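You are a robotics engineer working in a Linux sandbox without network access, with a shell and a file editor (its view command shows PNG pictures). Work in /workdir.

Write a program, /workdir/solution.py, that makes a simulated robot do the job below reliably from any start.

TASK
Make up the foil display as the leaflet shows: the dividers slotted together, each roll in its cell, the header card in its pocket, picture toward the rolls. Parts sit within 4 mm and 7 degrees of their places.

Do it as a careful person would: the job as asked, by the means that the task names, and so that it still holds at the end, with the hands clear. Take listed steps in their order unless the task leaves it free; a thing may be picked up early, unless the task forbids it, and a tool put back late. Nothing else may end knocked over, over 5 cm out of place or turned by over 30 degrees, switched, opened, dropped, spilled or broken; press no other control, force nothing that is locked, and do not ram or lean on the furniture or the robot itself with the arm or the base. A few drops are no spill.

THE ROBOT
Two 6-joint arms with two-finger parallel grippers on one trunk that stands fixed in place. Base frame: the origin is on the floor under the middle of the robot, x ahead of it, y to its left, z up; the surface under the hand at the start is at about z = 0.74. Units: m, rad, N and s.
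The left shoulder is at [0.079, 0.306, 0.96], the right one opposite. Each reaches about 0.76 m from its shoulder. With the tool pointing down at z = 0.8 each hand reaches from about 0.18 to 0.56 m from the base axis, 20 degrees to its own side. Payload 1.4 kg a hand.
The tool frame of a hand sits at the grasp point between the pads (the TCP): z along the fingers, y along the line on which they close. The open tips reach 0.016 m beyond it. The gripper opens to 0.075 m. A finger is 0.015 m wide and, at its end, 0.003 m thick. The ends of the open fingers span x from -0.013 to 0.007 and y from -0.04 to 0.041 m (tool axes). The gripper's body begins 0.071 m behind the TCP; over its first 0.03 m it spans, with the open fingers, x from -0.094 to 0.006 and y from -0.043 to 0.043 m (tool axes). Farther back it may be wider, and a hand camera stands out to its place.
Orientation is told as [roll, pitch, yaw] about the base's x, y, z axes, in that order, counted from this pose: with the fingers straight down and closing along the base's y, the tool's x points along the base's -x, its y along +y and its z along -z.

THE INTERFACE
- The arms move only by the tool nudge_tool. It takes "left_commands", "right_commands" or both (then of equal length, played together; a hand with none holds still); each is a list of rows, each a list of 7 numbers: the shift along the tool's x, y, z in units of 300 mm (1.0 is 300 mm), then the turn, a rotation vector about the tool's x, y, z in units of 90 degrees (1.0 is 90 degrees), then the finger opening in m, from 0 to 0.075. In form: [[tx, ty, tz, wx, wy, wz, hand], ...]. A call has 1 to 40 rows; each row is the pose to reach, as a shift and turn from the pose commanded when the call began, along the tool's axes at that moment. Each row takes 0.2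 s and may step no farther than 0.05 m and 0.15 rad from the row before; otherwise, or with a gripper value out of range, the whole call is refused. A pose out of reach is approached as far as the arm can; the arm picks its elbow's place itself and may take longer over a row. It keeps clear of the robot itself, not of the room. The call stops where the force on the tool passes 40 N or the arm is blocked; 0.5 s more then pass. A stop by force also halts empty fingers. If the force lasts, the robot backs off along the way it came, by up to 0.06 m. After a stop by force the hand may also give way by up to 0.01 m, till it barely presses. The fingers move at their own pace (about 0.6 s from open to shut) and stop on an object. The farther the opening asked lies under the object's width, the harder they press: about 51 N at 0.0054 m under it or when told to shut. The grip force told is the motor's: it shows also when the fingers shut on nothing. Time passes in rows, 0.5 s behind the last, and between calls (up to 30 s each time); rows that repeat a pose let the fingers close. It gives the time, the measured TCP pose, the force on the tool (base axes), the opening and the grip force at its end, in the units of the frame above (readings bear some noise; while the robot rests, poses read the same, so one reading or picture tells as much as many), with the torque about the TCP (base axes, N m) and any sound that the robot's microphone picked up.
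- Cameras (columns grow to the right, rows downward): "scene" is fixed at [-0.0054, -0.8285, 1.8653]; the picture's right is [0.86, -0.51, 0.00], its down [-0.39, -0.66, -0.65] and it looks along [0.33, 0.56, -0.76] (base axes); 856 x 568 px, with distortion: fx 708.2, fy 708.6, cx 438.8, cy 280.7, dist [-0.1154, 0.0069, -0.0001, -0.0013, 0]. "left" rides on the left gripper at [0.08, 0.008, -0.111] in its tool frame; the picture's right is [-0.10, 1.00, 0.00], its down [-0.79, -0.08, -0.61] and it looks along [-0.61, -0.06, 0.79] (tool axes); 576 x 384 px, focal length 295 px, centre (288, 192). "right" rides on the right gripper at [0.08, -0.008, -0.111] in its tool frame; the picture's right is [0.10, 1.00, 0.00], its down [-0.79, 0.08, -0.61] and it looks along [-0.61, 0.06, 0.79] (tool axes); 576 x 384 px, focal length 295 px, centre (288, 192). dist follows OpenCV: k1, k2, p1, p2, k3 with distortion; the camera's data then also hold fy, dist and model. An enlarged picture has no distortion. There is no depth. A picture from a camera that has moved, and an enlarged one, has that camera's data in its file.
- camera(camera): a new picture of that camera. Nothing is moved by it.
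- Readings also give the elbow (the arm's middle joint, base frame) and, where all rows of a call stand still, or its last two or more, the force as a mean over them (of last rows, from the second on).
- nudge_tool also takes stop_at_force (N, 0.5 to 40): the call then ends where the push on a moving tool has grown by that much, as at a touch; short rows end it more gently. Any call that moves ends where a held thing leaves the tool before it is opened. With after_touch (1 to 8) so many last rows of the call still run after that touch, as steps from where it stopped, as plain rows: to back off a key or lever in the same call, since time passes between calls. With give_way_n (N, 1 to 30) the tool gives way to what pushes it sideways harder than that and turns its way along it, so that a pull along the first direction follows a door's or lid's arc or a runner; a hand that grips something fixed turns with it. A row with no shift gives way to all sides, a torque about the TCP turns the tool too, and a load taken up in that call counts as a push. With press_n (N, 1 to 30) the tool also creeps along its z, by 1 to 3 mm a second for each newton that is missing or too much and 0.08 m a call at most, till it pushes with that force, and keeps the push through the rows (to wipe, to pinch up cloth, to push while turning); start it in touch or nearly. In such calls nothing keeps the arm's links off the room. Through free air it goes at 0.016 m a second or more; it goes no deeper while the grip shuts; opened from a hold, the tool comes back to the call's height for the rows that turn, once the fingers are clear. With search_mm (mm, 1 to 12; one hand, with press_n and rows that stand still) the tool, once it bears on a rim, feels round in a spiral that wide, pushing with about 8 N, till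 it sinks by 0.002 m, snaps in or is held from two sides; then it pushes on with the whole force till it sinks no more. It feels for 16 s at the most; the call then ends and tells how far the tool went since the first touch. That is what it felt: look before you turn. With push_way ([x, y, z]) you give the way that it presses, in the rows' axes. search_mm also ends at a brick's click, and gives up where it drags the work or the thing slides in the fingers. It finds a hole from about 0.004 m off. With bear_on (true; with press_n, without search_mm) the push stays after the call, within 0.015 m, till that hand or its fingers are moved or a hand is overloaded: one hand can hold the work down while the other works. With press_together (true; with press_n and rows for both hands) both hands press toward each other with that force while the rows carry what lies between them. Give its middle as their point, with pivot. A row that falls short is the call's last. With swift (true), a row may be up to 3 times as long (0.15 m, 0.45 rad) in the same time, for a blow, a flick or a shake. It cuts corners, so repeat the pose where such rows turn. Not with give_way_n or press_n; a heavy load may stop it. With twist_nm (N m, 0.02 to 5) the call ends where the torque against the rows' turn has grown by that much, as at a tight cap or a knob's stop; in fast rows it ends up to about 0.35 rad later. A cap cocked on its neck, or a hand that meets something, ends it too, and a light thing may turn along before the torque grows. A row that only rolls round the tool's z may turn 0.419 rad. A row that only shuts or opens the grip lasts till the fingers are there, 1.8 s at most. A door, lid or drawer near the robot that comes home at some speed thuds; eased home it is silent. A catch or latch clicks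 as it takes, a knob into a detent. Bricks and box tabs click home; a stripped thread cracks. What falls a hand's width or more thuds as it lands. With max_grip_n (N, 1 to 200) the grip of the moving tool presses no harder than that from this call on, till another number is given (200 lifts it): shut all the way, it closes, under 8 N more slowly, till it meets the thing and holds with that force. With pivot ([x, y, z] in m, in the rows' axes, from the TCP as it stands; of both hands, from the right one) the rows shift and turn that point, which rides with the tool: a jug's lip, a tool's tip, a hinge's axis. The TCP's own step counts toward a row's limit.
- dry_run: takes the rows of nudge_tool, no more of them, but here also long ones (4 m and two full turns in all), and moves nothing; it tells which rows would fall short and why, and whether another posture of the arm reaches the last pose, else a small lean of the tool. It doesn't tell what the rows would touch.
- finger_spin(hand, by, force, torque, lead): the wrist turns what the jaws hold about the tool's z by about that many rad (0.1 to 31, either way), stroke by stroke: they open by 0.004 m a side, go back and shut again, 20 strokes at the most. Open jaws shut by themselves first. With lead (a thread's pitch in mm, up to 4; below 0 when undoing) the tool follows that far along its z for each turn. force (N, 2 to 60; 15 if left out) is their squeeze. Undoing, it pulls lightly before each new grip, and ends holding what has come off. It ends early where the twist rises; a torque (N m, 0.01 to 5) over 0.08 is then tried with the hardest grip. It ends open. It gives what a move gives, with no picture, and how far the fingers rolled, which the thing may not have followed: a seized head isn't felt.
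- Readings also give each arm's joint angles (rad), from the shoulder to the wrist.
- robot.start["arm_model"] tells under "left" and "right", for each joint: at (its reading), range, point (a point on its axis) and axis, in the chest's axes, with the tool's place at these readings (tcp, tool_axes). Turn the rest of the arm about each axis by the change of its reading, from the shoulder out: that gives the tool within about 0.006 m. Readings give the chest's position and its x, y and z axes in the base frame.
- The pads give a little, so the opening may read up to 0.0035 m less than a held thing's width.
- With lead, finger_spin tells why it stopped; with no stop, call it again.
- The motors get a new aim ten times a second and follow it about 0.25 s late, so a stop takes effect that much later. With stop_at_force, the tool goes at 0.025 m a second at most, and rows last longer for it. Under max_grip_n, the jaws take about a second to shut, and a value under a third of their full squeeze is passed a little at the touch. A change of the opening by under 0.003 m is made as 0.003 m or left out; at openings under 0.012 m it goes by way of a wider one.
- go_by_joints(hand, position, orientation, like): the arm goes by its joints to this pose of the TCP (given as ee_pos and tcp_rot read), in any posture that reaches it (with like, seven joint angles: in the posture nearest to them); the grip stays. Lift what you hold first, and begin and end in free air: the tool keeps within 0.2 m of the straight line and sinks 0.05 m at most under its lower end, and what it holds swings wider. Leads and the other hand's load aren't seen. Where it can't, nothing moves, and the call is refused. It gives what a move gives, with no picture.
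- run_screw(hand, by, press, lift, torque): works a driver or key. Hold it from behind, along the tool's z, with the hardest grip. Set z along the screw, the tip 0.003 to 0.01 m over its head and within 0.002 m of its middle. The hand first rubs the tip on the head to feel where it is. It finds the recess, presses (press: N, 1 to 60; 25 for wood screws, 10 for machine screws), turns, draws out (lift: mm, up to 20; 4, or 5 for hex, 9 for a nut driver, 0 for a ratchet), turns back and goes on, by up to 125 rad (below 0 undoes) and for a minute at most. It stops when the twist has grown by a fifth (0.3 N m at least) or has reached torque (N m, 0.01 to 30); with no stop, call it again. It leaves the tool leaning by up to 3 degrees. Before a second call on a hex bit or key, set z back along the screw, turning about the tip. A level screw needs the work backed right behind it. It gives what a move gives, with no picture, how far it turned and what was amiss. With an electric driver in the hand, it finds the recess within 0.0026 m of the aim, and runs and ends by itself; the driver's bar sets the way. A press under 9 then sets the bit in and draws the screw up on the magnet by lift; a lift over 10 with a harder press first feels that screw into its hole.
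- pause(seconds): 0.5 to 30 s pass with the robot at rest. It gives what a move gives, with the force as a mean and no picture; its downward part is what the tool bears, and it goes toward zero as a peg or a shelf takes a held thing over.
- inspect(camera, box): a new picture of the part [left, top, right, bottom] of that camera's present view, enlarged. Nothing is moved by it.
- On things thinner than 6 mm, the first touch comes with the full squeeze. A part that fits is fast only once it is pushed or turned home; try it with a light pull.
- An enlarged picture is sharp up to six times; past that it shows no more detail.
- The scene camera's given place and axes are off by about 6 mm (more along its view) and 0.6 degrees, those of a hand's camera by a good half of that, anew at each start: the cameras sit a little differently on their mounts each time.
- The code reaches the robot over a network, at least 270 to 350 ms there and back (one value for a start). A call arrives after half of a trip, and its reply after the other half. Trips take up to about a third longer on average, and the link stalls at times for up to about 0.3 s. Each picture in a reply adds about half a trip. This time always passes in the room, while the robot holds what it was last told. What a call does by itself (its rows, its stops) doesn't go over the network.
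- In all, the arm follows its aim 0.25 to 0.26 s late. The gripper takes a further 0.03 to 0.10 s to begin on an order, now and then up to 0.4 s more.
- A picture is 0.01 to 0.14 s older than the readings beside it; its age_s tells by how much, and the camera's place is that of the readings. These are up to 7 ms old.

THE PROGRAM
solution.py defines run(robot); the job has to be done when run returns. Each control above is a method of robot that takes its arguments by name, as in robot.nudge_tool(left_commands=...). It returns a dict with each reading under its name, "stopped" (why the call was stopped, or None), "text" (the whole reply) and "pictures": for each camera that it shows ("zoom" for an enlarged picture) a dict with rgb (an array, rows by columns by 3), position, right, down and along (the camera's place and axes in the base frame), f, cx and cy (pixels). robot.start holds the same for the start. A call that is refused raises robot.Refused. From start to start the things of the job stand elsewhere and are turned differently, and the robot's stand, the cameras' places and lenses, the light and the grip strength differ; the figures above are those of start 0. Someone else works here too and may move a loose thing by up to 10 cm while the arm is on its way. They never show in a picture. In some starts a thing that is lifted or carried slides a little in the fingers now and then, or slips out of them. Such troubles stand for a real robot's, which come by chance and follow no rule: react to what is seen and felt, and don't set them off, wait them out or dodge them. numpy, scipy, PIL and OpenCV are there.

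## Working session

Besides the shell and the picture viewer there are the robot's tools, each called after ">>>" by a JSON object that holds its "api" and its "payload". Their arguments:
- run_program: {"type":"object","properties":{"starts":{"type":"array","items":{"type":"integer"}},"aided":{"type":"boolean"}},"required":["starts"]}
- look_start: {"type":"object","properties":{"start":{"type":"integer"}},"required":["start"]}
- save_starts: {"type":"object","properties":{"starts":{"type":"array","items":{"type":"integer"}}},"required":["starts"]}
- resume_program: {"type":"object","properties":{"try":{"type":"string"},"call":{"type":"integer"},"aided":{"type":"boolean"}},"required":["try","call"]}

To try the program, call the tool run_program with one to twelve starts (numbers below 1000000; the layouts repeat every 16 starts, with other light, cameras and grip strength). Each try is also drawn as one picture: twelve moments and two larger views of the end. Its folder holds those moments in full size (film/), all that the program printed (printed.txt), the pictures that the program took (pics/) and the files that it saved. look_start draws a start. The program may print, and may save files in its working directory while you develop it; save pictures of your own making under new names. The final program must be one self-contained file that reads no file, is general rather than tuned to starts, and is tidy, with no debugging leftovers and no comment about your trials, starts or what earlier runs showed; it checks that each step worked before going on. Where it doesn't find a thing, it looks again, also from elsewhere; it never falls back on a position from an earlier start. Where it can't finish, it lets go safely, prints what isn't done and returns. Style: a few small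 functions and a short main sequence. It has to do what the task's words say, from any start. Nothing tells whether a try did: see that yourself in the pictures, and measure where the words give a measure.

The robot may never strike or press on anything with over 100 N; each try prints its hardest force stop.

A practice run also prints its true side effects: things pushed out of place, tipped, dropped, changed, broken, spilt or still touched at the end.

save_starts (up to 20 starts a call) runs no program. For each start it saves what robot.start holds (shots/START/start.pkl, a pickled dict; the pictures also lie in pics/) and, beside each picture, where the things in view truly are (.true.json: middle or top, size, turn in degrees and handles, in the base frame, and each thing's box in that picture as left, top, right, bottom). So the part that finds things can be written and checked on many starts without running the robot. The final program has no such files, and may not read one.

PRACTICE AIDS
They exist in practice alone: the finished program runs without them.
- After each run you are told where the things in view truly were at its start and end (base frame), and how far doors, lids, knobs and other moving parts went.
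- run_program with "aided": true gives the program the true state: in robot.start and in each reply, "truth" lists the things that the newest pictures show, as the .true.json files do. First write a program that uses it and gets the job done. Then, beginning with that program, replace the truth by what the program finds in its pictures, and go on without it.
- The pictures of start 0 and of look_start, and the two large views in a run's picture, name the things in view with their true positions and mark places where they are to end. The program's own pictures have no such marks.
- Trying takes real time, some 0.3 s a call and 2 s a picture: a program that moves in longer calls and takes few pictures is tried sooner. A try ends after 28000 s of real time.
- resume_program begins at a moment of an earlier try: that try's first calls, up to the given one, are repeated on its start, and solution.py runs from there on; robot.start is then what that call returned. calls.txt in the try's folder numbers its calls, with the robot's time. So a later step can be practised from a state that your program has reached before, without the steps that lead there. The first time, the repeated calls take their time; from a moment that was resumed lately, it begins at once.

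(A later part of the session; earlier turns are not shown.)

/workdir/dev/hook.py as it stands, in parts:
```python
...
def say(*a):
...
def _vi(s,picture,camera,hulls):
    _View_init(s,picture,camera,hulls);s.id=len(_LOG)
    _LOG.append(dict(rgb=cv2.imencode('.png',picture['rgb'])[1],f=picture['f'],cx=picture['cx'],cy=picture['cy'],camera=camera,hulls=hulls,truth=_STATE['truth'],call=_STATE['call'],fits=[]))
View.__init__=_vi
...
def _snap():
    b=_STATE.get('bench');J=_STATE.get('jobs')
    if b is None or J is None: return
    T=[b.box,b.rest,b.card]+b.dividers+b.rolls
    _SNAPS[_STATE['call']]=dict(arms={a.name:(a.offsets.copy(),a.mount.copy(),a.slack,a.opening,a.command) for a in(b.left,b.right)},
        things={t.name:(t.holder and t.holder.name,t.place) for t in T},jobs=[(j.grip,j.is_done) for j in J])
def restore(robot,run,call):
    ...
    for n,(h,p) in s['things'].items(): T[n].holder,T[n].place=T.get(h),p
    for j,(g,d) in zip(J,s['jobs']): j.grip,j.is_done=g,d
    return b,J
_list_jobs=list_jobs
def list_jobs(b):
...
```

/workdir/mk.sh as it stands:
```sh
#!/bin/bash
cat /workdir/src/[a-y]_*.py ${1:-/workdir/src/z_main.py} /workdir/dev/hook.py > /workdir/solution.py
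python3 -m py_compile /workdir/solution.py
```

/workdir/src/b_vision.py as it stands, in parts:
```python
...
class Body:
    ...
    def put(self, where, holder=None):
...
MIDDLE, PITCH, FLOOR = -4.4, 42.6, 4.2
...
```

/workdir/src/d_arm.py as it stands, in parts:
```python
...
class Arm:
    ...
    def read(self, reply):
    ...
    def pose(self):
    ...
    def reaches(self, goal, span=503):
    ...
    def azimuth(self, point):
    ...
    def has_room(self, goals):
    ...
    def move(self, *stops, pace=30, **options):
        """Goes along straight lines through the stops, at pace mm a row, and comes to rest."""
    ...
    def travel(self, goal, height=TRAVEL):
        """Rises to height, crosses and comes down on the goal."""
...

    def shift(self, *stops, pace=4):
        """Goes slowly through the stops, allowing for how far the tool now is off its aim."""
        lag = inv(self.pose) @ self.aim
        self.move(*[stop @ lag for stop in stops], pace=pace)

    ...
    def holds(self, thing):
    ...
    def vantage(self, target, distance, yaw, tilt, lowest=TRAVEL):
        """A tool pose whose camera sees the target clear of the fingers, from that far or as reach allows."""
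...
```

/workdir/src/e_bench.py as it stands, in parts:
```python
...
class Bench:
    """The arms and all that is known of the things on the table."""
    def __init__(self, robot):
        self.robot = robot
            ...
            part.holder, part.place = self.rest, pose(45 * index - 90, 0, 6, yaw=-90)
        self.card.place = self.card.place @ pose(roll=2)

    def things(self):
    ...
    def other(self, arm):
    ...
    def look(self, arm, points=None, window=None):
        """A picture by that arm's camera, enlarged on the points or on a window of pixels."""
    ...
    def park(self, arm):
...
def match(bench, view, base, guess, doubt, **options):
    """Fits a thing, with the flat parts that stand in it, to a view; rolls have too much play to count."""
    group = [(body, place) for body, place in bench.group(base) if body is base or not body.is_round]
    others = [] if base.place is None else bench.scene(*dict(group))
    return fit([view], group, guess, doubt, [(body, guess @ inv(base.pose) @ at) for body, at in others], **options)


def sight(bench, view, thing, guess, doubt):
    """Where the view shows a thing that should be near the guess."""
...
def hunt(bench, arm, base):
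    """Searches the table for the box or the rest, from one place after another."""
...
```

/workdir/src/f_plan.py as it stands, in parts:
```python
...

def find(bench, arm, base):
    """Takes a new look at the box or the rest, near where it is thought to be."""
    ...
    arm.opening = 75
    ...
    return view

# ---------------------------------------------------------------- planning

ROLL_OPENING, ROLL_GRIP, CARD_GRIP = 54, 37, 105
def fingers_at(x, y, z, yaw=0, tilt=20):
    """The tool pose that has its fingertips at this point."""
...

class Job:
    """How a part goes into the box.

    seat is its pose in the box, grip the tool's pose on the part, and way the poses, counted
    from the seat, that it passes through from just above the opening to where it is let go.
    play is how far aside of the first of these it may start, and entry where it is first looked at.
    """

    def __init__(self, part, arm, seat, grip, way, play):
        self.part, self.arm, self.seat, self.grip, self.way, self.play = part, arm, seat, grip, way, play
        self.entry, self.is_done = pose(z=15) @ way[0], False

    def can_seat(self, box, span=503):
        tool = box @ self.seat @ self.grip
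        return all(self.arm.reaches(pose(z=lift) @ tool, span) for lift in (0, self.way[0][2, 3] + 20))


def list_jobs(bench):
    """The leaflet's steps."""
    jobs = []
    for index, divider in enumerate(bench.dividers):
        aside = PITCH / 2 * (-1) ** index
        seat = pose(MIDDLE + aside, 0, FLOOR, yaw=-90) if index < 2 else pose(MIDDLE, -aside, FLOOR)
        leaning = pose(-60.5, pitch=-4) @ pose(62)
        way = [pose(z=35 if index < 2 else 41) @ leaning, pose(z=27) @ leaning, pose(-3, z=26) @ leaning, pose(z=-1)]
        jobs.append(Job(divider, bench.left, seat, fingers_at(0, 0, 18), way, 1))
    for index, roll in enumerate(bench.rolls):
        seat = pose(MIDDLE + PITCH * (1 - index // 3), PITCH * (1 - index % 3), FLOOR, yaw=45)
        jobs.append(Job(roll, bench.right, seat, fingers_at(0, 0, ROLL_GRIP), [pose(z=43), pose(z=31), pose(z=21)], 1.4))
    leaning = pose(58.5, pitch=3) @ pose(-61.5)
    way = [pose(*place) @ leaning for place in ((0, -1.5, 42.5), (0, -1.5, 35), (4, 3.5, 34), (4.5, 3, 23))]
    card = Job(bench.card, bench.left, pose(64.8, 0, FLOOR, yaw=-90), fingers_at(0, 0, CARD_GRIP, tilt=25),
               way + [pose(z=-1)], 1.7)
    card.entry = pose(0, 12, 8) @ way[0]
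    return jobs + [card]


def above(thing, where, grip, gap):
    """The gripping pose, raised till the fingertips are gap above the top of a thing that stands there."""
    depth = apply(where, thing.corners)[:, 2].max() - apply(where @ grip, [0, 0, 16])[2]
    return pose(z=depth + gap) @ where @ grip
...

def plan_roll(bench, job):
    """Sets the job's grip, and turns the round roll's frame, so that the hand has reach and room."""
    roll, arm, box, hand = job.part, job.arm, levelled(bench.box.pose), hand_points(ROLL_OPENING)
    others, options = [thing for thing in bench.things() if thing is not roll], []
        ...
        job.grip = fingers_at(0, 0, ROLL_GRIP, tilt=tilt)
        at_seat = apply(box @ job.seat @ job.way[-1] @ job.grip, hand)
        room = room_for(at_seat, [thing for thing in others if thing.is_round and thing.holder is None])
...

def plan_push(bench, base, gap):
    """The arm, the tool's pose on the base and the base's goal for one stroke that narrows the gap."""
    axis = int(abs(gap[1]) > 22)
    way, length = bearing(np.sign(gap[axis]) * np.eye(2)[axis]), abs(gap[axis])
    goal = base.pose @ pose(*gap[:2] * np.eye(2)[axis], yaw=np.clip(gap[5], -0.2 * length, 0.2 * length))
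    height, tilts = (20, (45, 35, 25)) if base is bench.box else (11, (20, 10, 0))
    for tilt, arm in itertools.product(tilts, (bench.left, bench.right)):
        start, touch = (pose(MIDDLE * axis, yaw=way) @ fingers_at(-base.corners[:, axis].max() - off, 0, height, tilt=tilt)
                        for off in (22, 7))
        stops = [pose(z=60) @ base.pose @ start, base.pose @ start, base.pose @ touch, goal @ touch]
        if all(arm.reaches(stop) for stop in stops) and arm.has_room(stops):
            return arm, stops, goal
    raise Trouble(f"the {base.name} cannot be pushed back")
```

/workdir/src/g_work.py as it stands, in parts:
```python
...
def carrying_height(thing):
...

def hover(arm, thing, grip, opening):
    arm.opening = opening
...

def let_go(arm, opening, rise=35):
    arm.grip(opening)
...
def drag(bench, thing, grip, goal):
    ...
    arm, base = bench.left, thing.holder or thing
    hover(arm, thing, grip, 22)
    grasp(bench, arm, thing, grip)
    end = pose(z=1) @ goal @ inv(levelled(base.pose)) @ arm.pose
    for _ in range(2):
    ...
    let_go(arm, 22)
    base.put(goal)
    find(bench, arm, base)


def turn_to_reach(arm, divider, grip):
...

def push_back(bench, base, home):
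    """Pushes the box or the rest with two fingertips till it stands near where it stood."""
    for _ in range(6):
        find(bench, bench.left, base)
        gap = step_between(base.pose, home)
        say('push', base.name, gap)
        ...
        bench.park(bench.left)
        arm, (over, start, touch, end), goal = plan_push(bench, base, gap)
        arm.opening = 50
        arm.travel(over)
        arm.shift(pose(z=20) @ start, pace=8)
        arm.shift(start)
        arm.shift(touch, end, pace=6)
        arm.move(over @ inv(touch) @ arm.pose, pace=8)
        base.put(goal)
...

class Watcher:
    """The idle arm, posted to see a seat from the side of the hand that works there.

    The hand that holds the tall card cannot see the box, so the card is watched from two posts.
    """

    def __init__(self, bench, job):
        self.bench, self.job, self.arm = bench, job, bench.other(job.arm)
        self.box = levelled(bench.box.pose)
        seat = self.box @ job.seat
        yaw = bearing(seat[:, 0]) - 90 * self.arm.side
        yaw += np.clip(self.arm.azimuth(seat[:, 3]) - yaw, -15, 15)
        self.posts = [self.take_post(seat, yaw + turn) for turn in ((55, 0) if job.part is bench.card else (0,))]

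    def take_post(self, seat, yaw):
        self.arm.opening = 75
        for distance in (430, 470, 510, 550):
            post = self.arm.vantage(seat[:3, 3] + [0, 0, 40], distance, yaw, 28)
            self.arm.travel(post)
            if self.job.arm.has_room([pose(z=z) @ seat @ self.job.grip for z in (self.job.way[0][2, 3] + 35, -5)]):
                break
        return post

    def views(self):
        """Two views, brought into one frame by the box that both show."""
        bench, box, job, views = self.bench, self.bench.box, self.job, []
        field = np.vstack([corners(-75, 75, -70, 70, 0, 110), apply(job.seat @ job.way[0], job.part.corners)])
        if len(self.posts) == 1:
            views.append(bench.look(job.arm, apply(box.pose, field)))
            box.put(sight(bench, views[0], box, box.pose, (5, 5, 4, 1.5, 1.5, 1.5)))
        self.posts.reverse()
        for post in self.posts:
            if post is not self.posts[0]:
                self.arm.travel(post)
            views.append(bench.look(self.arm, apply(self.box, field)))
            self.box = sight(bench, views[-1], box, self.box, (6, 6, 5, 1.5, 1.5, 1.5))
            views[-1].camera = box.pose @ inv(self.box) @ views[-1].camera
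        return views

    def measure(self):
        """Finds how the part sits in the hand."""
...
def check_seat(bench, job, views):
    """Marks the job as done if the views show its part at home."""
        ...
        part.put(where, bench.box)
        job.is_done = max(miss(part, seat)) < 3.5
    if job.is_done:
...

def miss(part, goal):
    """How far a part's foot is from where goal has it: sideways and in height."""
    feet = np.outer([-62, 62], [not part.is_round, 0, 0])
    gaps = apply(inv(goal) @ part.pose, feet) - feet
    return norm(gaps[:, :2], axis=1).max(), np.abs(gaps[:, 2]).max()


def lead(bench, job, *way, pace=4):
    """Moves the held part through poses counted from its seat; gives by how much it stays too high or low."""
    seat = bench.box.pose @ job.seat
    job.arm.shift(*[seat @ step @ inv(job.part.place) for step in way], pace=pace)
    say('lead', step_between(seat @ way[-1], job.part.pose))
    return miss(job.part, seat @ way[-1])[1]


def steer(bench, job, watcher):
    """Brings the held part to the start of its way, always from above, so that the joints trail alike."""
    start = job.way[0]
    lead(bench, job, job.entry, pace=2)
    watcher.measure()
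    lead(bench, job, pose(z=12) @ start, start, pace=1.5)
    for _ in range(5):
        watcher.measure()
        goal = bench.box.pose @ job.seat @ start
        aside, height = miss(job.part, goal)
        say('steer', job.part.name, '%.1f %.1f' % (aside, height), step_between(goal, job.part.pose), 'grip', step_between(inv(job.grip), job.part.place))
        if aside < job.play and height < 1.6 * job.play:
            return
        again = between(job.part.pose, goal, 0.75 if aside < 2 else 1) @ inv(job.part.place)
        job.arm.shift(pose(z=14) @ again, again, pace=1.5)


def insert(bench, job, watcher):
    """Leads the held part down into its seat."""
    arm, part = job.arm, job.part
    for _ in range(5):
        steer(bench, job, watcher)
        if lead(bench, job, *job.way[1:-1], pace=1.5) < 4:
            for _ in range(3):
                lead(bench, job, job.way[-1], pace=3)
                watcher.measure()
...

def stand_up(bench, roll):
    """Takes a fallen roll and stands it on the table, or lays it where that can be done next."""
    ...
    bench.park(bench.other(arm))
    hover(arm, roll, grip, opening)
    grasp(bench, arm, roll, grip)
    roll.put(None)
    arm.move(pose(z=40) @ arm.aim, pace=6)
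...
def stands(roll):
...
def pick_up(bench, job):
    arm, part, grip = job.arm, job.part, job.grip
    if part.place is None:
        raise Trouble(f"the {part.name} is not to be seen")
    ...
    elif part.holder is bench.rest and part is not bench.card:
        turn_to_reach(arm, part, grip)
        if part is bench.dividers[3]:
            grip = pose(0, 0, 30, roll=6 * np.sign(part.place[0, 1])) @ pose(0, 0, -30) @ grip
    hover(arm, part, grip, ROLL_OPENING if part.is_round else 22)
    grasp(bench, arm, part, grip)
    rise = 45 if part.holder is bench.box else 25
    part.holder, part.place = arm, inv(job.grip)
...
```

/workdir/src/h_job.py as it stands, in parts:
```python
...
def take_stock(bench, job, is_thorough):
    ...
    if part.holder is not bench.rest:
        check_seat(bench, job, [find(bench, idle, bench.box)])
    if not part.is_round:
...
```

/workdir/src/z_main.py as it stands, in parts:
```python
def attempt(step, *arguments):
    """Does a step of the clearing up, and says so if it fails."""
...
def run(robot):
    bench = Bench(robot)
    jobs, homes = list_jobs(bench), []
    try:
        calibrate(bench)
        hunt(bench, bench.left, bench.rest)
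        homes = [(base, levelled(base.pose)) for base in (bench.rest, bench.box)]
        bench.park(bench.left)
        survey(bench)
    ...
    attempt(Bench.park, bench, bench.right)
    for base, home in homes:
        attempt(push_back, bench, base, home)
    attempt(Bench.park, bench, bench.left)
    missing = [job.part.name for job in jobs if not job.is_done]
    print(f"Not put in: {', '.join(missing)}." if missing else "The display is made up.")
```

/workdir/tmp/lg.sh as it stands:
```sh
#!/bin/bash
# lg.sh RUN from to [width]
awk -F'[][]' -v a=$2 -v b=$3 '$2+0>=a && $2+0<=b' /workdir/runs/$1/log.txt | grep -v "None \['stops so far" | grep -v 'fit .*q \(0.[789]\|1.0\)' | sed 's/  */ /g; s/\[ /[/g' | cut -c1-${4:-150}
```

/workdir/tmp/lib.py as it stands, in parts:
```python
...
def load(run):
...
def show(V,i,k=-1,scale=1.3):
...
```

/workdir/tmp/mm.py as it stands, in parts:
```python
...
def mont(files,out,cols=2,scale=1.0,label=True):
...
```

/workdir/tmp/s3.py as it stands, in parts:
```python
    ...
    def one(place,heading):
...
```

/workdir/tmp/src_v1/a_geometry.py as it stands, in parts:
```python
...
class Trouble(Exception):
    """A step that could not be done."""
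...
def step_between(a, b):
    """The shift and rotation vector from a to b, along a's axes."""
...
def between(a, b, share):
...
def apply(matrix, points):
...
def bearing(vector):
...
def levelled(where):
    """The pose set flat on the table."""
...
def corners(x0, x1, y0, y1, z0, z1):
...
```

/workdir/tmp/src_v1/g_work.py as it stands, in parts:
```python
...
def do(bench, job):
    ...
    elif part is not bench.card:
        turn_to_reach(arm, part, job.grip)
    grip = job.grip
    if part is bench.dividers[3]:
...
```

View /workdir/runs/035_start16/film.png

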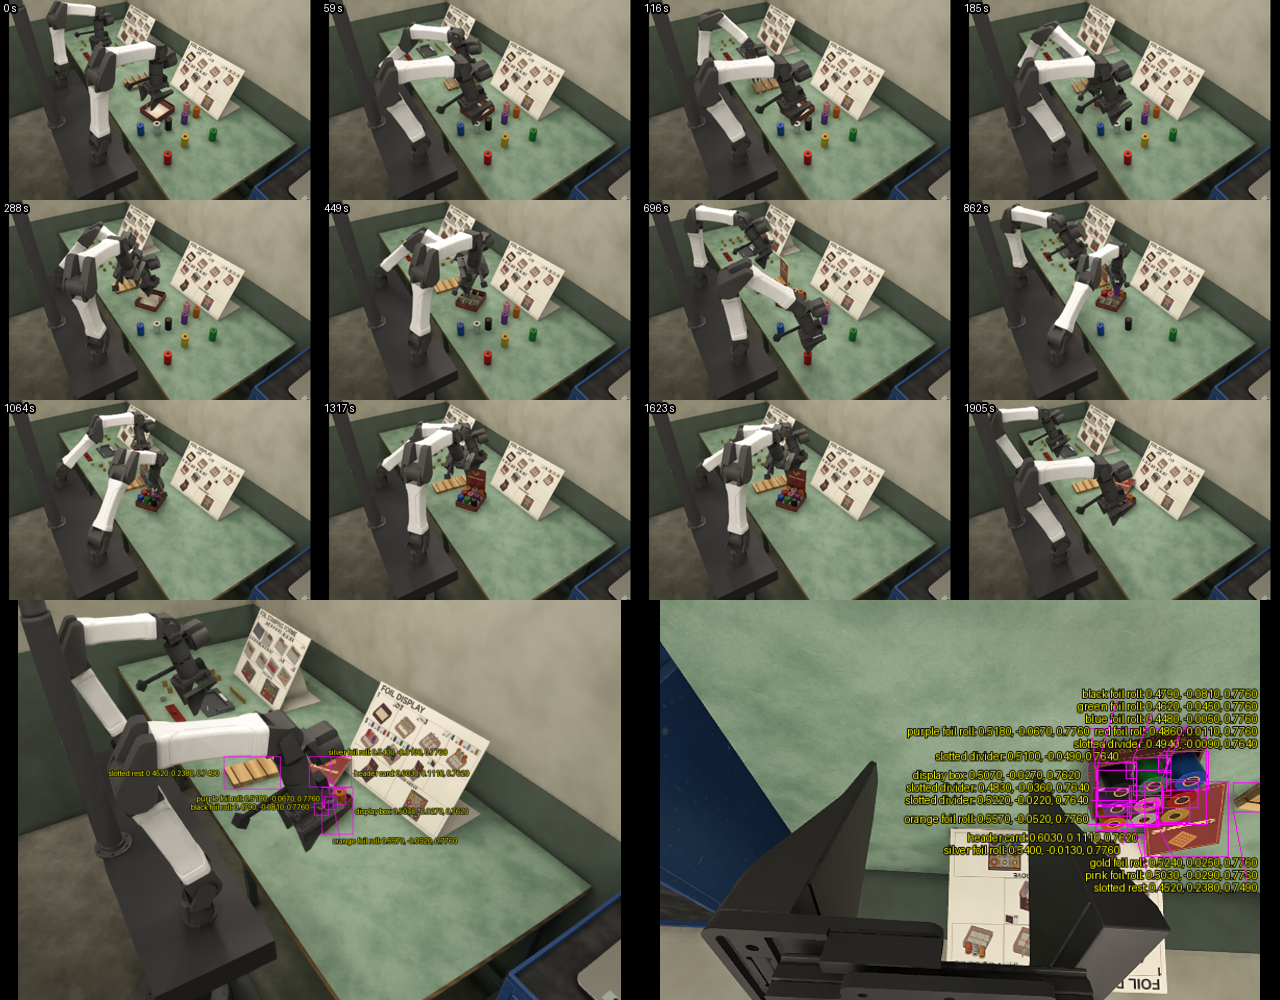

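```bash
cd /workdir && tmp/lg.sh 035_start16 743 791 135 | cut -c1-135; grep -E "^\[(75|76)[0-9]\] fit" runs/035_start16/log.txt | cut -c1-100; cd tmp; python3 z.py 035_start16 3 420 211:0 212:0 213:0 211:0r 212:0r 213:0r
```

```text
[743] steer header card 1.5 0.8 [-0.1 1. 0.3 0.5 0.4 0.5] grip [6.2 1.5 -12.2 1. -0. -0.4]
[744] lead [-1.9 4.6 0.3 0.8 0.3 0.1]
[745] lead [-2.1 6.2 -0.6 1. 0.5 0.2]
[748] fit box [303] q 0.55 moved [2.2 -4. 3.7 0.1 -0.2 -0.4] 1.6s
[748] down [-2. 8.2 -0.1 1.1 0. -0.1]
[753] seat header card 0.78 [-0.7 1.2 -3.8 -2.9 -0.3 -0.4]
[761] search box 306 0.71 [480. 22.] 32
[761] fit box [306] q 0.38 moved [4. 2.1 -19.3 1.3 -7.8 -0.6] 2.4s
[763] fit header card [307] q 0.66 moved [-0.2 0.8 -0. -2.8 -0.5 -0.1] 0.4s
[763] seat header card 0.66 [-0.2 0.8 -0. -2.8 -0.5 -0.1]
[766] search rest 308 0.90 [448. 244.] -5
[766] fit rest [308] q 0.07 moved [-6. -1.8 1.7 1. -0.2 -0.4] 1.3s
[768] push rest [74.6 -0.9 0. 0. 0. 0.8]
[774] TEXT stopped in row 15 (left hand): the force on the tool passed its limit at 41 N (the readings are from after the stop); the co
[774] mv l 17 to [400.3 245.9 765.1] miss [-77.5 5.8 1.7] dj [0.3 -3.6 4.3 13.4 -1.7 0. ] span 285 F [0.7 -1.5 0.9] w 51.5 j [9.1 26.3 
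[778] fit rest [310] q 0.45 moved [15.8 -0.6 -3. 0.4 0.1 -0.9] 1.0s
[780] push box [-76.7 -70.6 0. 0. 0. -20.5]
[790] fit box [312] q 0.16 moved [6.3 9. -0.6 0. -0.1 2.2] 2.1s
[751] fit box [304] q 0.70 moved [-0.1 -0.4 -1.2 -0.4  0.1 -0.6] 1.7s
[753] fit box [305] q 0.73 moved [-1.9  4.8 -2.3  0.3  0.   1.1] 1.6s
[753] fit header card [304, 305] q 0.78 moved [-0.7  1.2 -3.8 -2.9 -0.3 -0.4] 0.2s
[761] fit box [306] q 0.82 moved [-2.  -1.1 -2.  -0.3 -0.   1.2] 0.3s
[761] fit box [306] q 0.38 moved [  4.    2.1 -19.3   1.3  -7.8  -0.6] 2.4s
[763] fit box [307] q 0.75 moved [-0.  -0.3  2.9 -0.5 -0.  -0.5] 2.1s
[763] fit header card [307] q 0.66 moved [-0.2  0.8 -0.  -2.8 -0.5 -0.1] 0.4s
[766] fit rest [308] q 0.99 moved [-1.8 -1.7 -3.1  0.6  0.3 -0.2] 0.1s
[766] fit rest [308] q 0.07 moved [-6.  -1.8  1.7  1.  -0.2 -0.4] 1.3s
[768] fit rest [309] q 0.99 moved [ 0.4 -1.6  1.  -0.1 -0.1 -0.1] 0.3s
```

View /workdir/tmp/a.png

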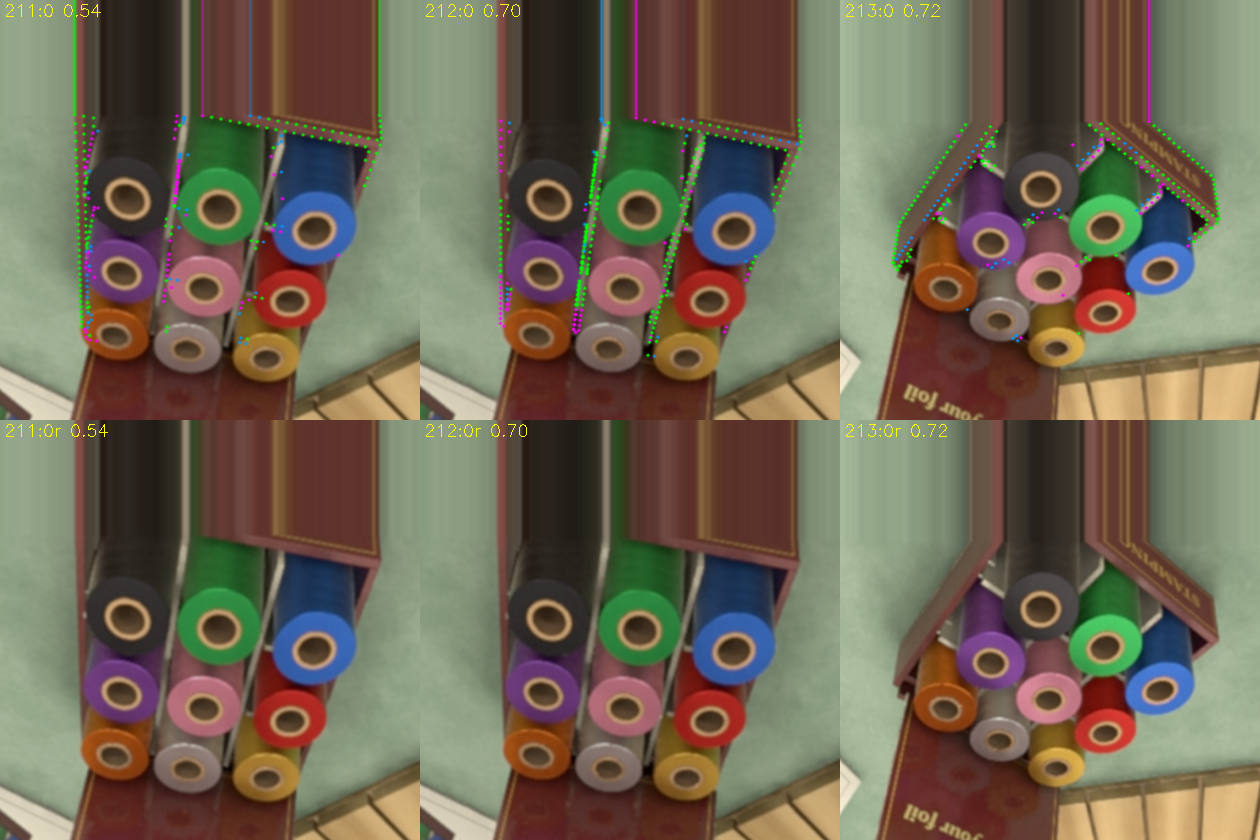

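```bash
cd /workdir/tmp; grep -E "^\[(461|475)\] fit" ../runs/035_start19/log.txt | cut -c1-100;  grep -E "^\[(14[6-9]|150)\] fit" ../runs/035_start18/log.txt | cut -c1-100; python3 - <<'EOF'
from lib import *
ims=[]
for run,call in(('035_start16',60),('035_start16',493),('035_start19',461),('035_start18',149)):
    V=load(run);i=min(range(len(V.log)),key=lambda i:abs(V.log[i]['call']-call));print(i,V.log[i]['call'],[(t['name'][:9],np.round(np.array(t['centre'])*1e3,1).tolist(),t['yaw'],t['tilt']) for t in V.log[i]['truth'] if 'roll' not in t['name']]);ims+=show(V,i,0,1.1)
mont(ims,'a.png',2)
EOF
```

```text
[461] fit rest [187] q 0.49 moved [ 8.8  1.3  3.  -0.1  2.6 -2.4] 0.9s
[475] fit rest [190] q 0.44 moved [-2.  -3.6 -0.   0.6  0.3 -0.6] 1.3s
[146] fit box [53] q 0.89 moved [ 0.3  0.3 -0.3  0.   0.2  0.1] 0.2s
[146] fit divider 3 [52, 53] q 0.85 moved [-0.2  0.2  0.1 -0.5  0.  -0.1] 0.1s
[149] fit rest [54] q 0.79 moved [ 0.8  0.3 -0.1  0.9 -0.3  0.1] 0.2s
22 60 [('display b', [551.0, -49.0, 762.0], -77.0, 0), ('slotted d', [359.0, 246.0, 766.0], -95.0, 1), ('slotted d', [405.0, 242.0, 766.0], -95.0, 0), ('slotted d', [450.0, 239.0, 766.0], -95.0, 180), ('slotted d', [495.0, 235.0, 766.0], -95.0, 180), ('header ca', [535.0, 232.0, 821.0], -95.0, 4), ('slotted r', [450.0, 239.0, 749.0], -95.0, 0)]
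204 493 [('display b', [480.0, 25.0, 762.0], -55.0, 0), ('slotted d', [495.0, 34.0, 764.0], -55.0, 0), ('slotted d', [460.0, 11.0, 764.0], -56.0, 0), ('slotted d', [489.0, 5.0, 764.0], 32.0, 180), ('slotted d', [465.0, 40.0, 764.0], 33.0, 180), ('header ca', [545.0, 231.0, 821.0], -95.0, 4), ('slotted r', [451.0, 239.0, 749.0], -95.0, 0)]
187 461 [('display b', [478.0, 32.0, 762.0], -57.0, 0), ('slotted d', [492.0, 42.0, 764.0], -58.0, 0), ('slotted d', [458.0, 18.0, 764.0], -58.0, 0), ('slotted d', [487.0, 12.0, 764.0], 35.0, 180), ('slotted d', [463.0, 48.0, 764.0], 34.0, 180), ('header ca', [576.0, 240.0, 821.0], -72.0, 4), ('slotted r', [486.0, 210.0, 749.0], -72.0, 0)]
54 149 [('display b', [420.0, 26.0, 762.0], -91.0, 0), ('slotted d', [437.0, 26.0, 764.0], -92.0, 0), ('slotted d', [395.0, 26.0, 764.0], -92.0, 0), ('slotted d', [415.0, 5.0, 764.0], -2.0, 180), ('slotted d', [496.0, 202.0, 766.0], -99.0, 180), ('header ca', [536.0, 196.0, 821.0], -99.0, 4), ('slotted r', [452.0, 209.0, 749.0], -99.0, 0)]
```

View /workdir/tmp/a.png

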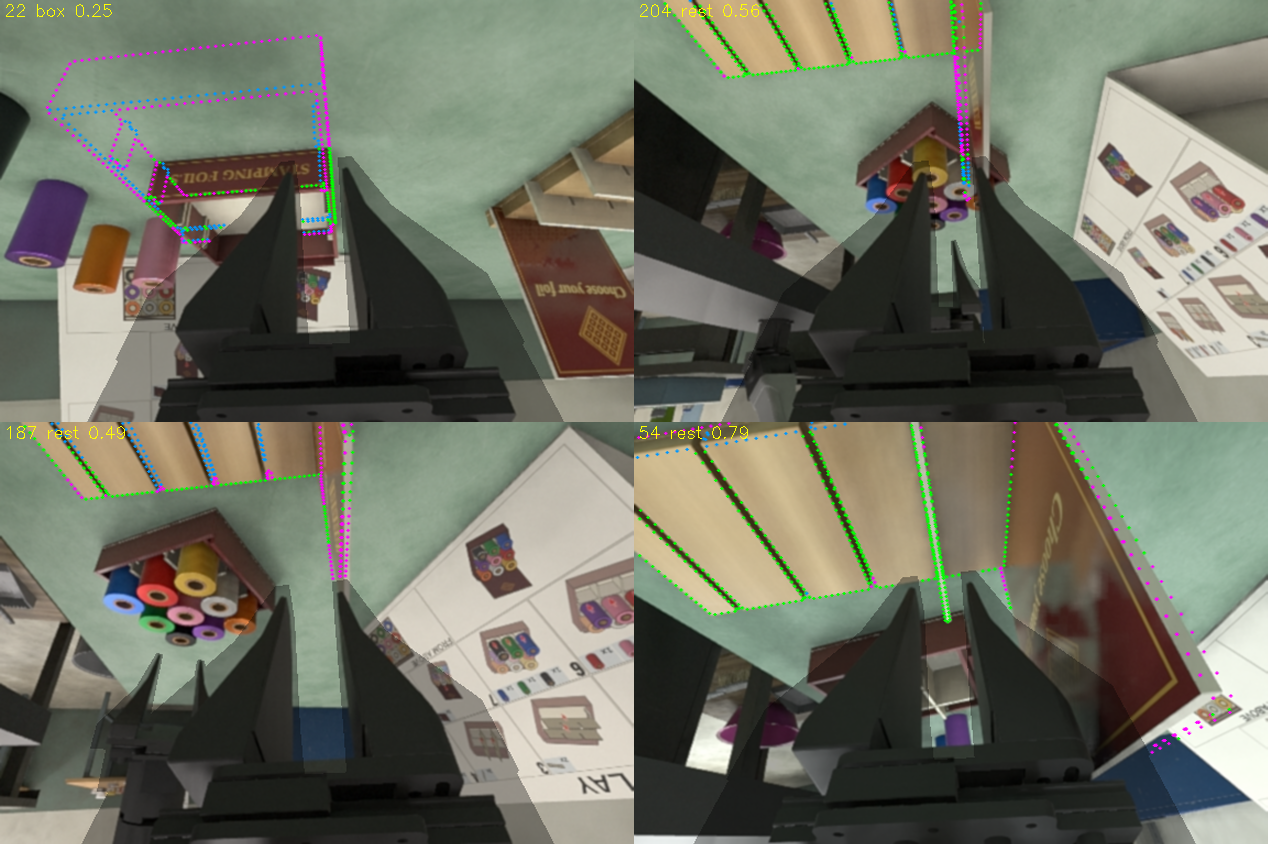

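```bash
cd /workdir && cp -r src tmp/src_v2 && python3 - <<'EOF'
def edit(f,*pairs):
    s=open(f).read()
    for a,b in pairs:
        assert s.count(a)==1,(f,a,s.count(a))
        s=s.replace(a,b)
    open(f,'w').write(s)
def cut(f,a,b,new):
    s=open(f).read();i=s.index(a);j=s.index(b,i) if b else len(s)
    open(f,'w').write(s[:i]+new+s[j:])
edit('src/e_bench.py',
('''        self.card.place = self.card.place @ pose(roll=2)
''','''        self.homes = {}
'''),
('''    """Fits a thing, with the flat parts that stand in it, to a view; rolls have too much play to count."""
    group = [(body, place) for body, place in bench.group(base) if body is base or not body.is_round]
''','''    """Fits a thing, with the dividers that stand in it, to a view; other parts have too much play to count."""
    group = [(body, place) for body, place in bench.group(base) if body is base or body in bench.dividers]
'''))
cut('src/f_plan.py','def find(','# ---------------------------------------------------------------- planning','''def find(bench, arm, base, turns=(0,)):
    """Takes new looks at the box or the rest, near where it is thought to be; gives them in one frame."""
    target, views = base.pose[:3, 3] + [0, 0, 20], []
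    arm.opening = 75
    for turn in turns:
        arm.travel(arm.vantage(target, 380, arm.azimuth(target) + turn, 20))
        views.append(bench.look(arm, apply(base.pose, 1.5 * base.corners)))
        where = sight(bench, views[-1], base, base.pose, (12, 12, 5, 1.5, 1.5, 6))
        if len(views) == 1:
            base.put(levelled(where))
        views[-1].camera = base.pose @ inv(where) @ views[-1].camera
    return views


''')
cut('src/f_plan.py','class Job:','def above(','''class Job:
    """How a part goes into the box.

    seat is its pose in the box and grip the tool's pose on the part. The other poses count from
    the seat: the part is first looked at in entry, is steered to within play of start, and then
    goes through the stages, after each of which it is looked at again.
    """

    def __init__(self, part, arm, seat, grip, start, play, stages):
        self.part, self.arm, self.seat, self.grip = part, arm, seat, grip
        self.entry, self.start, self.play, self.stages = pose(z=15) @ start, start, play, stages
        self.is_done = False

    def can_seat(self, box, span=503):
        tool = box @ self.seat @ self.grip
        return all(self.arm.reaches(pose(z=lift) @ tool, span) for lift in (0, self.start[2, 3] + 20))


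def on_corner(corner, x, y, z, lean):
    """The pose of a flat part that leans, with its lowest corner at x, y, z."""
    return pose(x, y, z, pitch=lean * np.sign(corner)) @ pose(-corner)


def divider_job(bench, index):
    """One corner dips in first and is drawn against the wall, so that the other end clears the far wall."""
    aside = PITCH / 2 * (-1) ** index
    seat = pose(MIDDLE + aside, 0, FLOOR, yaw=-90) if index < 2 else pose(MIDDLE, -aside, FLOOR)
    way = [on_corner(-62, x, 0, z, lean) for x, z, lean in (
        (-60.5, 35 if index < 2 else 41, 4), (-60.5, 29, 4), (-66, 28, 4), (-65.5, 22.5, 4), (-62.5, 20, 1.5))]
    stages = [way[1:], [pose(z=10)], [pose(z=-1)]]
    return Job(bench.dividers[index], bench.left, seat, fingers_at(0, 0, 18), way[0], 1.1, stages)


def roll_job(bench, index):
    """The roll is held by its upper half, and slides the last of the way by itself."""
    seat = pose(MIDDLE + PITCH * (1 - index // 3), PITCH * (1 - index % 3), FLOOR, yaw=45)
    return Job(bench.rolls[index], bench.right, seat, fingers_at(0, 0, ROLL_GRIP), pose(z=43), 1.4,
               [[pose(z=30)], [pose(z=21)]])


def card_job(bench):
    """The card comes from behind the rolls, and one corner slides down the pocket's high back wall."""
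    way = [on_corner(61.5, *place) for place in (
        (58.5, -1.5, 42.5, 3), (58.5, -1.5, 35, 3), (63, 3.5, 34, 3), (64, 3, 25, 3), (62.5, 0.5, 19, 1))]
    job = Job(bench.card, bench.left, pose(64.8, 0, FLOOR, yaw=-90), fingers_at(0, 0, CARD_GRIP, tilt=25),
              way[0], 1.7, [way[1:], [pose(z=-1)]])
    job.entry = pose(0, 12, 8) @ job.start
    return job


def list_jobs(bench):
    """The leaflet's steps."""
    return ([divider_job(bench, index) for index in range(4)] + [roll_job(bench, index) for index in range(9)]
            + [card_job(bench)])


''')
edit('src/f_plan.py',("job.seat @ job.way[-1] @ job.grip","job.seat @ job.stages[-1][-1] @ job.grip"))
cut('src/f_plan.py','def plan_push(',None,'''def plan_push(bench, base, gap):
    """The arm, its opening and its stops for one stroke that narrows the gap, and where the base then stands.

    The box is pushed with both fingertips, which can turn it, and the low rest with the side of one.
    """
    axis = int(abs(gap[1]) > 22)
    way, length = bearing(np.sign(gap[axis]) * np.eye(2)[axis]), abs(gap[axis])
    goal = base.pose @ pose(*gap[:2] * np.eye(2)[axis], yaw=np.clip(gap[5], -0.2 * length, 0.2 * length))
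    opening, stances = 50, [fingers_at(-7, 0, 24, tilt=tilt) for tilt in (45, 35, 25)] if abs(way) < 100 else []
    if base is bench.rest:
        opening, stances = 6, [fingers_at(-9, 0, 8, yaw, tilt) for tilt in (15, 0) for yaw in (-90, 90)]
    for stance, arm in itertools.product(stances, (bench.left, bench.right)):
        start, touch = (pose(MIDDLE * axis, yaw=way) @ pose(-base.corners[:, axis].max() - off) @ stance
                        for off in (15, 0))
        stops = [pose(z=60) @ base.pose @ start, base.pose @ start, base.pose @ touch, pose(z=3) @ goal @ touch]
        if all(arm.reaches(stop) for stop in stops) and arm.has_room(stops):
            return arm, opening, stops, goal
    raise Trouble(f"the {base.name} cannot be pushed back")
''')
cut('src/g_work.py','def hover(','def let_go(','''def clear_of_card(bench, thing, grip):
    """The grip, leaned away from the tall card where that stands next to the thing."""
    if thing is not bench.dividers[3] or thing.holder is not bench.rest:
        return grip
    return pose(0, 0, 30, roll=14 * np.sign(thing.place[0, 1])) @ pose(0, 0, -30) @ grip


def grasp(bench, arm, thing, grip, opening):
    """Looks at a thing from just above, comes down on it and shuts the fingers."""
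    base, approach = thing.holder or thing, clear_of_card(bench, thing, grip)
    arm.opening = opening
    arm.travel(above(thing, thing.pose, approach, 39), carrying_height(thing))
    arm.move(pose(z=-12) @ arm.aim, pace=4)
    base.put(sight(bench, bench.look(arm), base, base.pose, (7, 7, 4, 1.5, 1.5, 2)))
    arm.shift(above(thing, thing.pose, approach, 9), pace=3)
    arm.shift(thing.pose @ approach)
    if norm(step_between(arm.pose, thing.pose @ approach)[:3]) > 6:
        raise Trouble(f"the fingers do not get round the {thing.name}")
    if approach is not grip:
        arm.shift(thing.pose @ between(approach, grip, 0.85))
    arm.grip(0, max_grip_n=30)
    say('grasped', thing.name, 'w %.1f' % arm.width, step_between(thing.pose @ grip, arm.pose))
    if not arm.holds(thing):
        raise Trouble(f"the fingers missed the {thing.name}")


''')
edit('src/g_work.py',
('''    hover(arm, thing, grip, 22)
    grasp(bench, arm, thing, grip)
''','''    grasp(bench, arm, thing, grip, 22)
    bench.homes.setdefault(base, levelled(base.pose))
'''),
('''def push_back(bench, base, home):
    """Pushes the box or the rest with two fingertips till it stands near where it stood."""''','''def push_back(bench, base):
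    """Pushes the box or the rest till it stands near where it stood before it was drawn up."""'''),
("gap = step_between(base.pose, home)","gap = step_between(base.pose, bench.homes[base])"),
('''        arm, (over, start, touch, end), goal = plan_push(bench, base, gap)
        arm.opening = 50
''','''        arm, opening, (over, start, touch, end), goal = plan_push(bench, base, gap)
        arm.opening = opening
'''),
('''        arm.shift(touch, end, pace=6)
''','''        arm.shift(touch, end, pace=5, stop_at_force=20)
'''),
('''        base.put(goal)
        bench.park(arm)
''','''        base.put(goal)
        bench.park(bench.right)
'''),
('''        find(bench, bench.left, base)
        gap''','''        hunt(bench, bench.left, base)
        gap'''),
('''    hover(arm, roll, grip, opening)
    grasp(bench, arm, roll, grip)
''','''    grasp(bench, arm, roll, grip, opening)
'''),
('''        if part is bench.dividers[3]:
            grip = pose(0, 0, 30, roll=6 * np.sign(part.place[0, 1])) @ pose(0, 0, -30) @ grip
    hover(arm, part, grip, ROLL_OPENING if part.is_round else 22)
    grasp(bench, arm, part, grip)
''','''    grasp(bench, arm, part, job.grip, 22 if part in bench.dividers else ROLL_OPENING)
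'''),
('''    arm, part, grip = job.arm, job.part, job.grip
    if part.place''','''    arm, part = job.arm, job.part
    if part.place'''),
('''        plan_roll(bench, job)
        grip = job.grip
''','''        plan_roll(bench, job)
'''),
("        turn_to_reach(arm, part, grip)\n    grasp","        turn_to_reach(arm, part, job.grip)\n    grasp"),
("job.is_done = max(miss(part, seat)) < 3.5","job.is_done = max(miss(part, seat)) < 3.2"),
)
cut('src/g_work.py','class Watcher:','    def measure(','''class Watcher:
    """The idle arm, posted to see a seat from the side of the hand that works there.

    The hand that holds the tall card cannot see the box, so the card is watched from two posts.
    Each post is kept with the box's pose as it is seen from there.
    """

    def __init__(self, bench, job):
        self.bench, self.job, self.arm = bench, job, bench.other(job.arm)
        box = levelled(bench.box.pose)
        yaw = bearing((box @ job.seat)[:, 0]) - 90 * self.arm.side
        yaw += np.clip(self.arm.azimuth(box[:, 3]) - yaw, -15, 15)
        self.posts = [[self.take_post(box, yaw + turn), box] for turn in ((55, -5) if job.part is bench.card else (0,))]

    def take_post(self, box, yaw):
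        self.arm.opening, job = 75, self.job
        for distance in (430, 470, 510, 550):
            post = self.arm.vantage(box[:3, 3] + [0, 0, 30], distance, yaw, 28)
            self.arm.travel(post)
            if job.arm.has_room([pose(z=z) @ box @ job.seat @ job.grip for z in (job.start[2, 3] + 35, -5)]):
                break
        return post

    def views(self):
        """Two views, brought into one frame by the box that both show."""
        bench, box, job, views = self.bench, self.bench.box, self.job, []
        field = np.vstack([corners(-75, 75, -70, 70, 0, 110), apply(job.seat @ job.start, job.part.corners)])
        if len(self.posts) == 1:
            views.append(bench.look(job.arm, apply(box.pose, field)))
            box.put(sight(bench, views[0], box, box.pose, (5, 5, 4, 1.5, 1.5, 1.5)))
        self.posts.reverse()
        for post in self.posts:
            if post is not self.posts[0]:
                self.arm.travel(post[0])
            views.append(bench.look(self.arm, apply(post[1], field)))
            post[1] = sight(bench, views[-1], box, post[1], (6, 6, 5, 1.5, 1.5, 1.5))
            views[-1].camera = box.pose @ inv(post[1]) @ views[-1].camera
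        return views

''')
cut('src/g_work.py','def miss(','def stand_up(','''def miss(part, goal):
    """How far a part's foot is from where goal has it: lengthwise, sideways and in height."""
    feet = np.outer([-62, 62], [not part.is_round, 0, 0])
    return np.abs(apply(inv(goal) @ part.pose, feet) - feet).max(0)


def lead(bench, job, watcher, *way, pace):
    """Moves the held part through poses counted from its seat, looks, and gives its miss from the last."""
    job.arm.shift(*[bench.box.pose @ job.seat @ step @ inv(job.part.place) for step in way], pace=pace)
    watcher.measure()
    say('lead', job.part.name, '%.0f' % way[-1][2, 3], step_between(bench.box.pose @ job.seat @ way[-1], job.part.pose), 'grip', step_between(inv(job.grip), job.part.place), 'F', _STATE['reply'][job.arm.name + '_ft_force'][2])
    return miss(job.part, bench.box.pose @ job.seat @ way[-1])


def steer(bench, job, watcher):
    """Brings the held part to the start of its way, always from above, so that the joints trail alike."""
    lead(bench, job, watcher, job.entry, pace=2)
    aim = job.start
    for _ in range(7):
        lead(bench, job, watcher, pose(z=13) @ aim, aim, pace=1.5)
        seat = bench.box.pose @ job.seat
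        gaps = miss(job.part, seat @ job.start)
        if norm(gaps[:2]) < job.play and gaps[2] < 1.6 * job.play:
            return
        aim = between(inv(seat) @ job.part.pose, job.start, 0.75 if max(gaps) < 2 else 1)


def descend(bench, job, watcher):
    """Leads the held part down stage by stage; tells whether it got through all of them."""
    for stage in job.stages:
        gaps = lead(bench, job, watcher, *stage, pace=2)
        if 3.5 < gaps[2] < 6:
            gaps = lead(bench, job, watcher, stage[-1], pace=2)
        if any(gaps > (5, 4, 3.5)):
            say('STUCK', gaps)
            return False
    return True


def insert(bench, job, watcher):
    for _ in range(4):
        steer(bench, job, watcher)
        if descend(bench, job, watcher):
            return
        clear = bench.box.pose @ job.seat @ pose(z=15) @ job.entry @ inv(job.part.place)
        job.arm.move(pose(z=clear[2, 3] - job.arm.pose[2, 3]) @ job.arm.pose, clear, pace=6)
    raise Trouble(f"the {job.part.name} does not go in")


''')
edit('src/d_arm.py',('''    def shift(self, *stops, pace=4):''','''    def shift(self, *stops, pace=4, **options):'''),
("self.move(*[stop @ lag for stop in stops], pace=pace)","self.move(*[stop @ lag for stop in stops], pace=pace, **options)"))
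edit('src/h_job.py',("check_seat(bench, job, [find(bench, idle, bench.box)])","check_seat(bench, job, find(bench, idle, bench.box, (25, -25)))"))
edit('src/z_main.py',("    jobs, homes = list_jobs(bench), []\n","    jobs = list_jobs(bench)\n"),
("        homes = [(base, levelled(base.pose)) for base in (bench.rest, bench.box)]\n",""),
('''    for base, home in homes:
        attempt(push_back, bench, base, home)
    attempt(Bench.park, bench, bench.left)
''','''    for base in bench.homes:
        attempt(push_back, bench, base)
    for arm in (bench.left, bench.right):
        attempt(Bench.park, bench, arm)
'''))
edit('dev/hook.py',("jobs=[(j.grip,j.is_done) for j in J])","jobs=[(j.grip,j.is_done) for j in J],homes={k.name:v for k,v in b.homes.items()})"),
("    for j,(g,d) in zip(J,s['jobs']): j.grip,j.is_done=g,d\n","    for j,(g,d) in zip(J,s['jobs']): j.grip,j.is_done=g,d\n    b.homes={T[k]:v for k,v in s.get('homes',{}).items()}\n"))
EOF
grep -n "hover\|\.way" src/*.py; ./mk.sh; for r in runs/035_start1[689]; do grep -c steer $r/log.txt; grep "steer.*roll" $r/log.txt | wc -l;  grep "steer div" $r/log.txt | wc -l; done; grep -h " seat" runs/035*/log.txt | awk '{print $2,$3,$4,$5}' | awk '{a[$2$3]=a[$2$3]" "$4} END{for(k in a) print k,a[k]}'
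```

```text
73
28
10
31
14
7
31
17
14
divider3  0.88 0.93 0.85 0.87
divider4  0.70 0.81 0.90
greenroll  0.92 0.90 0.90
blueroll  0.90 0.88 0.84
redroll  0.86 0.87 0.84
orangeroll  0.88 0.92 0.90
purpleroll  0.87 0.91 0.88
blackroll  0.73 0.86 0.79
pinkroll  0.64 0.79 0.82
goldroll  0.78 0.87 0.86
headercard  0.78 0.66 0.92
silverroll  0.68 0.83 0.78
divider1  0.68 0.76 0.75 0.79
divider2  0.70 0.79 0.76 0.71
```

```bash
cd /workdir && sed -i "s/cv2.imencode('.png',picture\['rgb'\])\[1\]/cv2.imencode('.jpg',picture['rgb'],[cv2.IMWRITE_JPEG_QUALITY,97,cv2.IMWRITE_JPEG_SAMPLING_FACTOR,cv2.IMWRITE_JPEG_SAMPLING_FACTOR_444])[1]/" dev/hook.py && python3 -c "
import cv2,numpy as np
print(len(cv2.imencode('.jpg',cv2.imread('start0/pics/000_left.png'),[cv2.IMWRITE_JPEG_QUALITY,97,cv2.IMWRITE_JPEG_SAMPLING_FACTOR,cv2.IMWRITE_JPEG_SAMPLING_FACTOR_444])[1]))"; ./mk.sh; python3 -m pyflakes solution.py 2>&1 | head; du -sh runs; df -h . | tail -1
```

```text
143905
python3.13: No module named pyflakes
1.9G	runs
/dev/vda        252G  3.6G   78G   5% /
```

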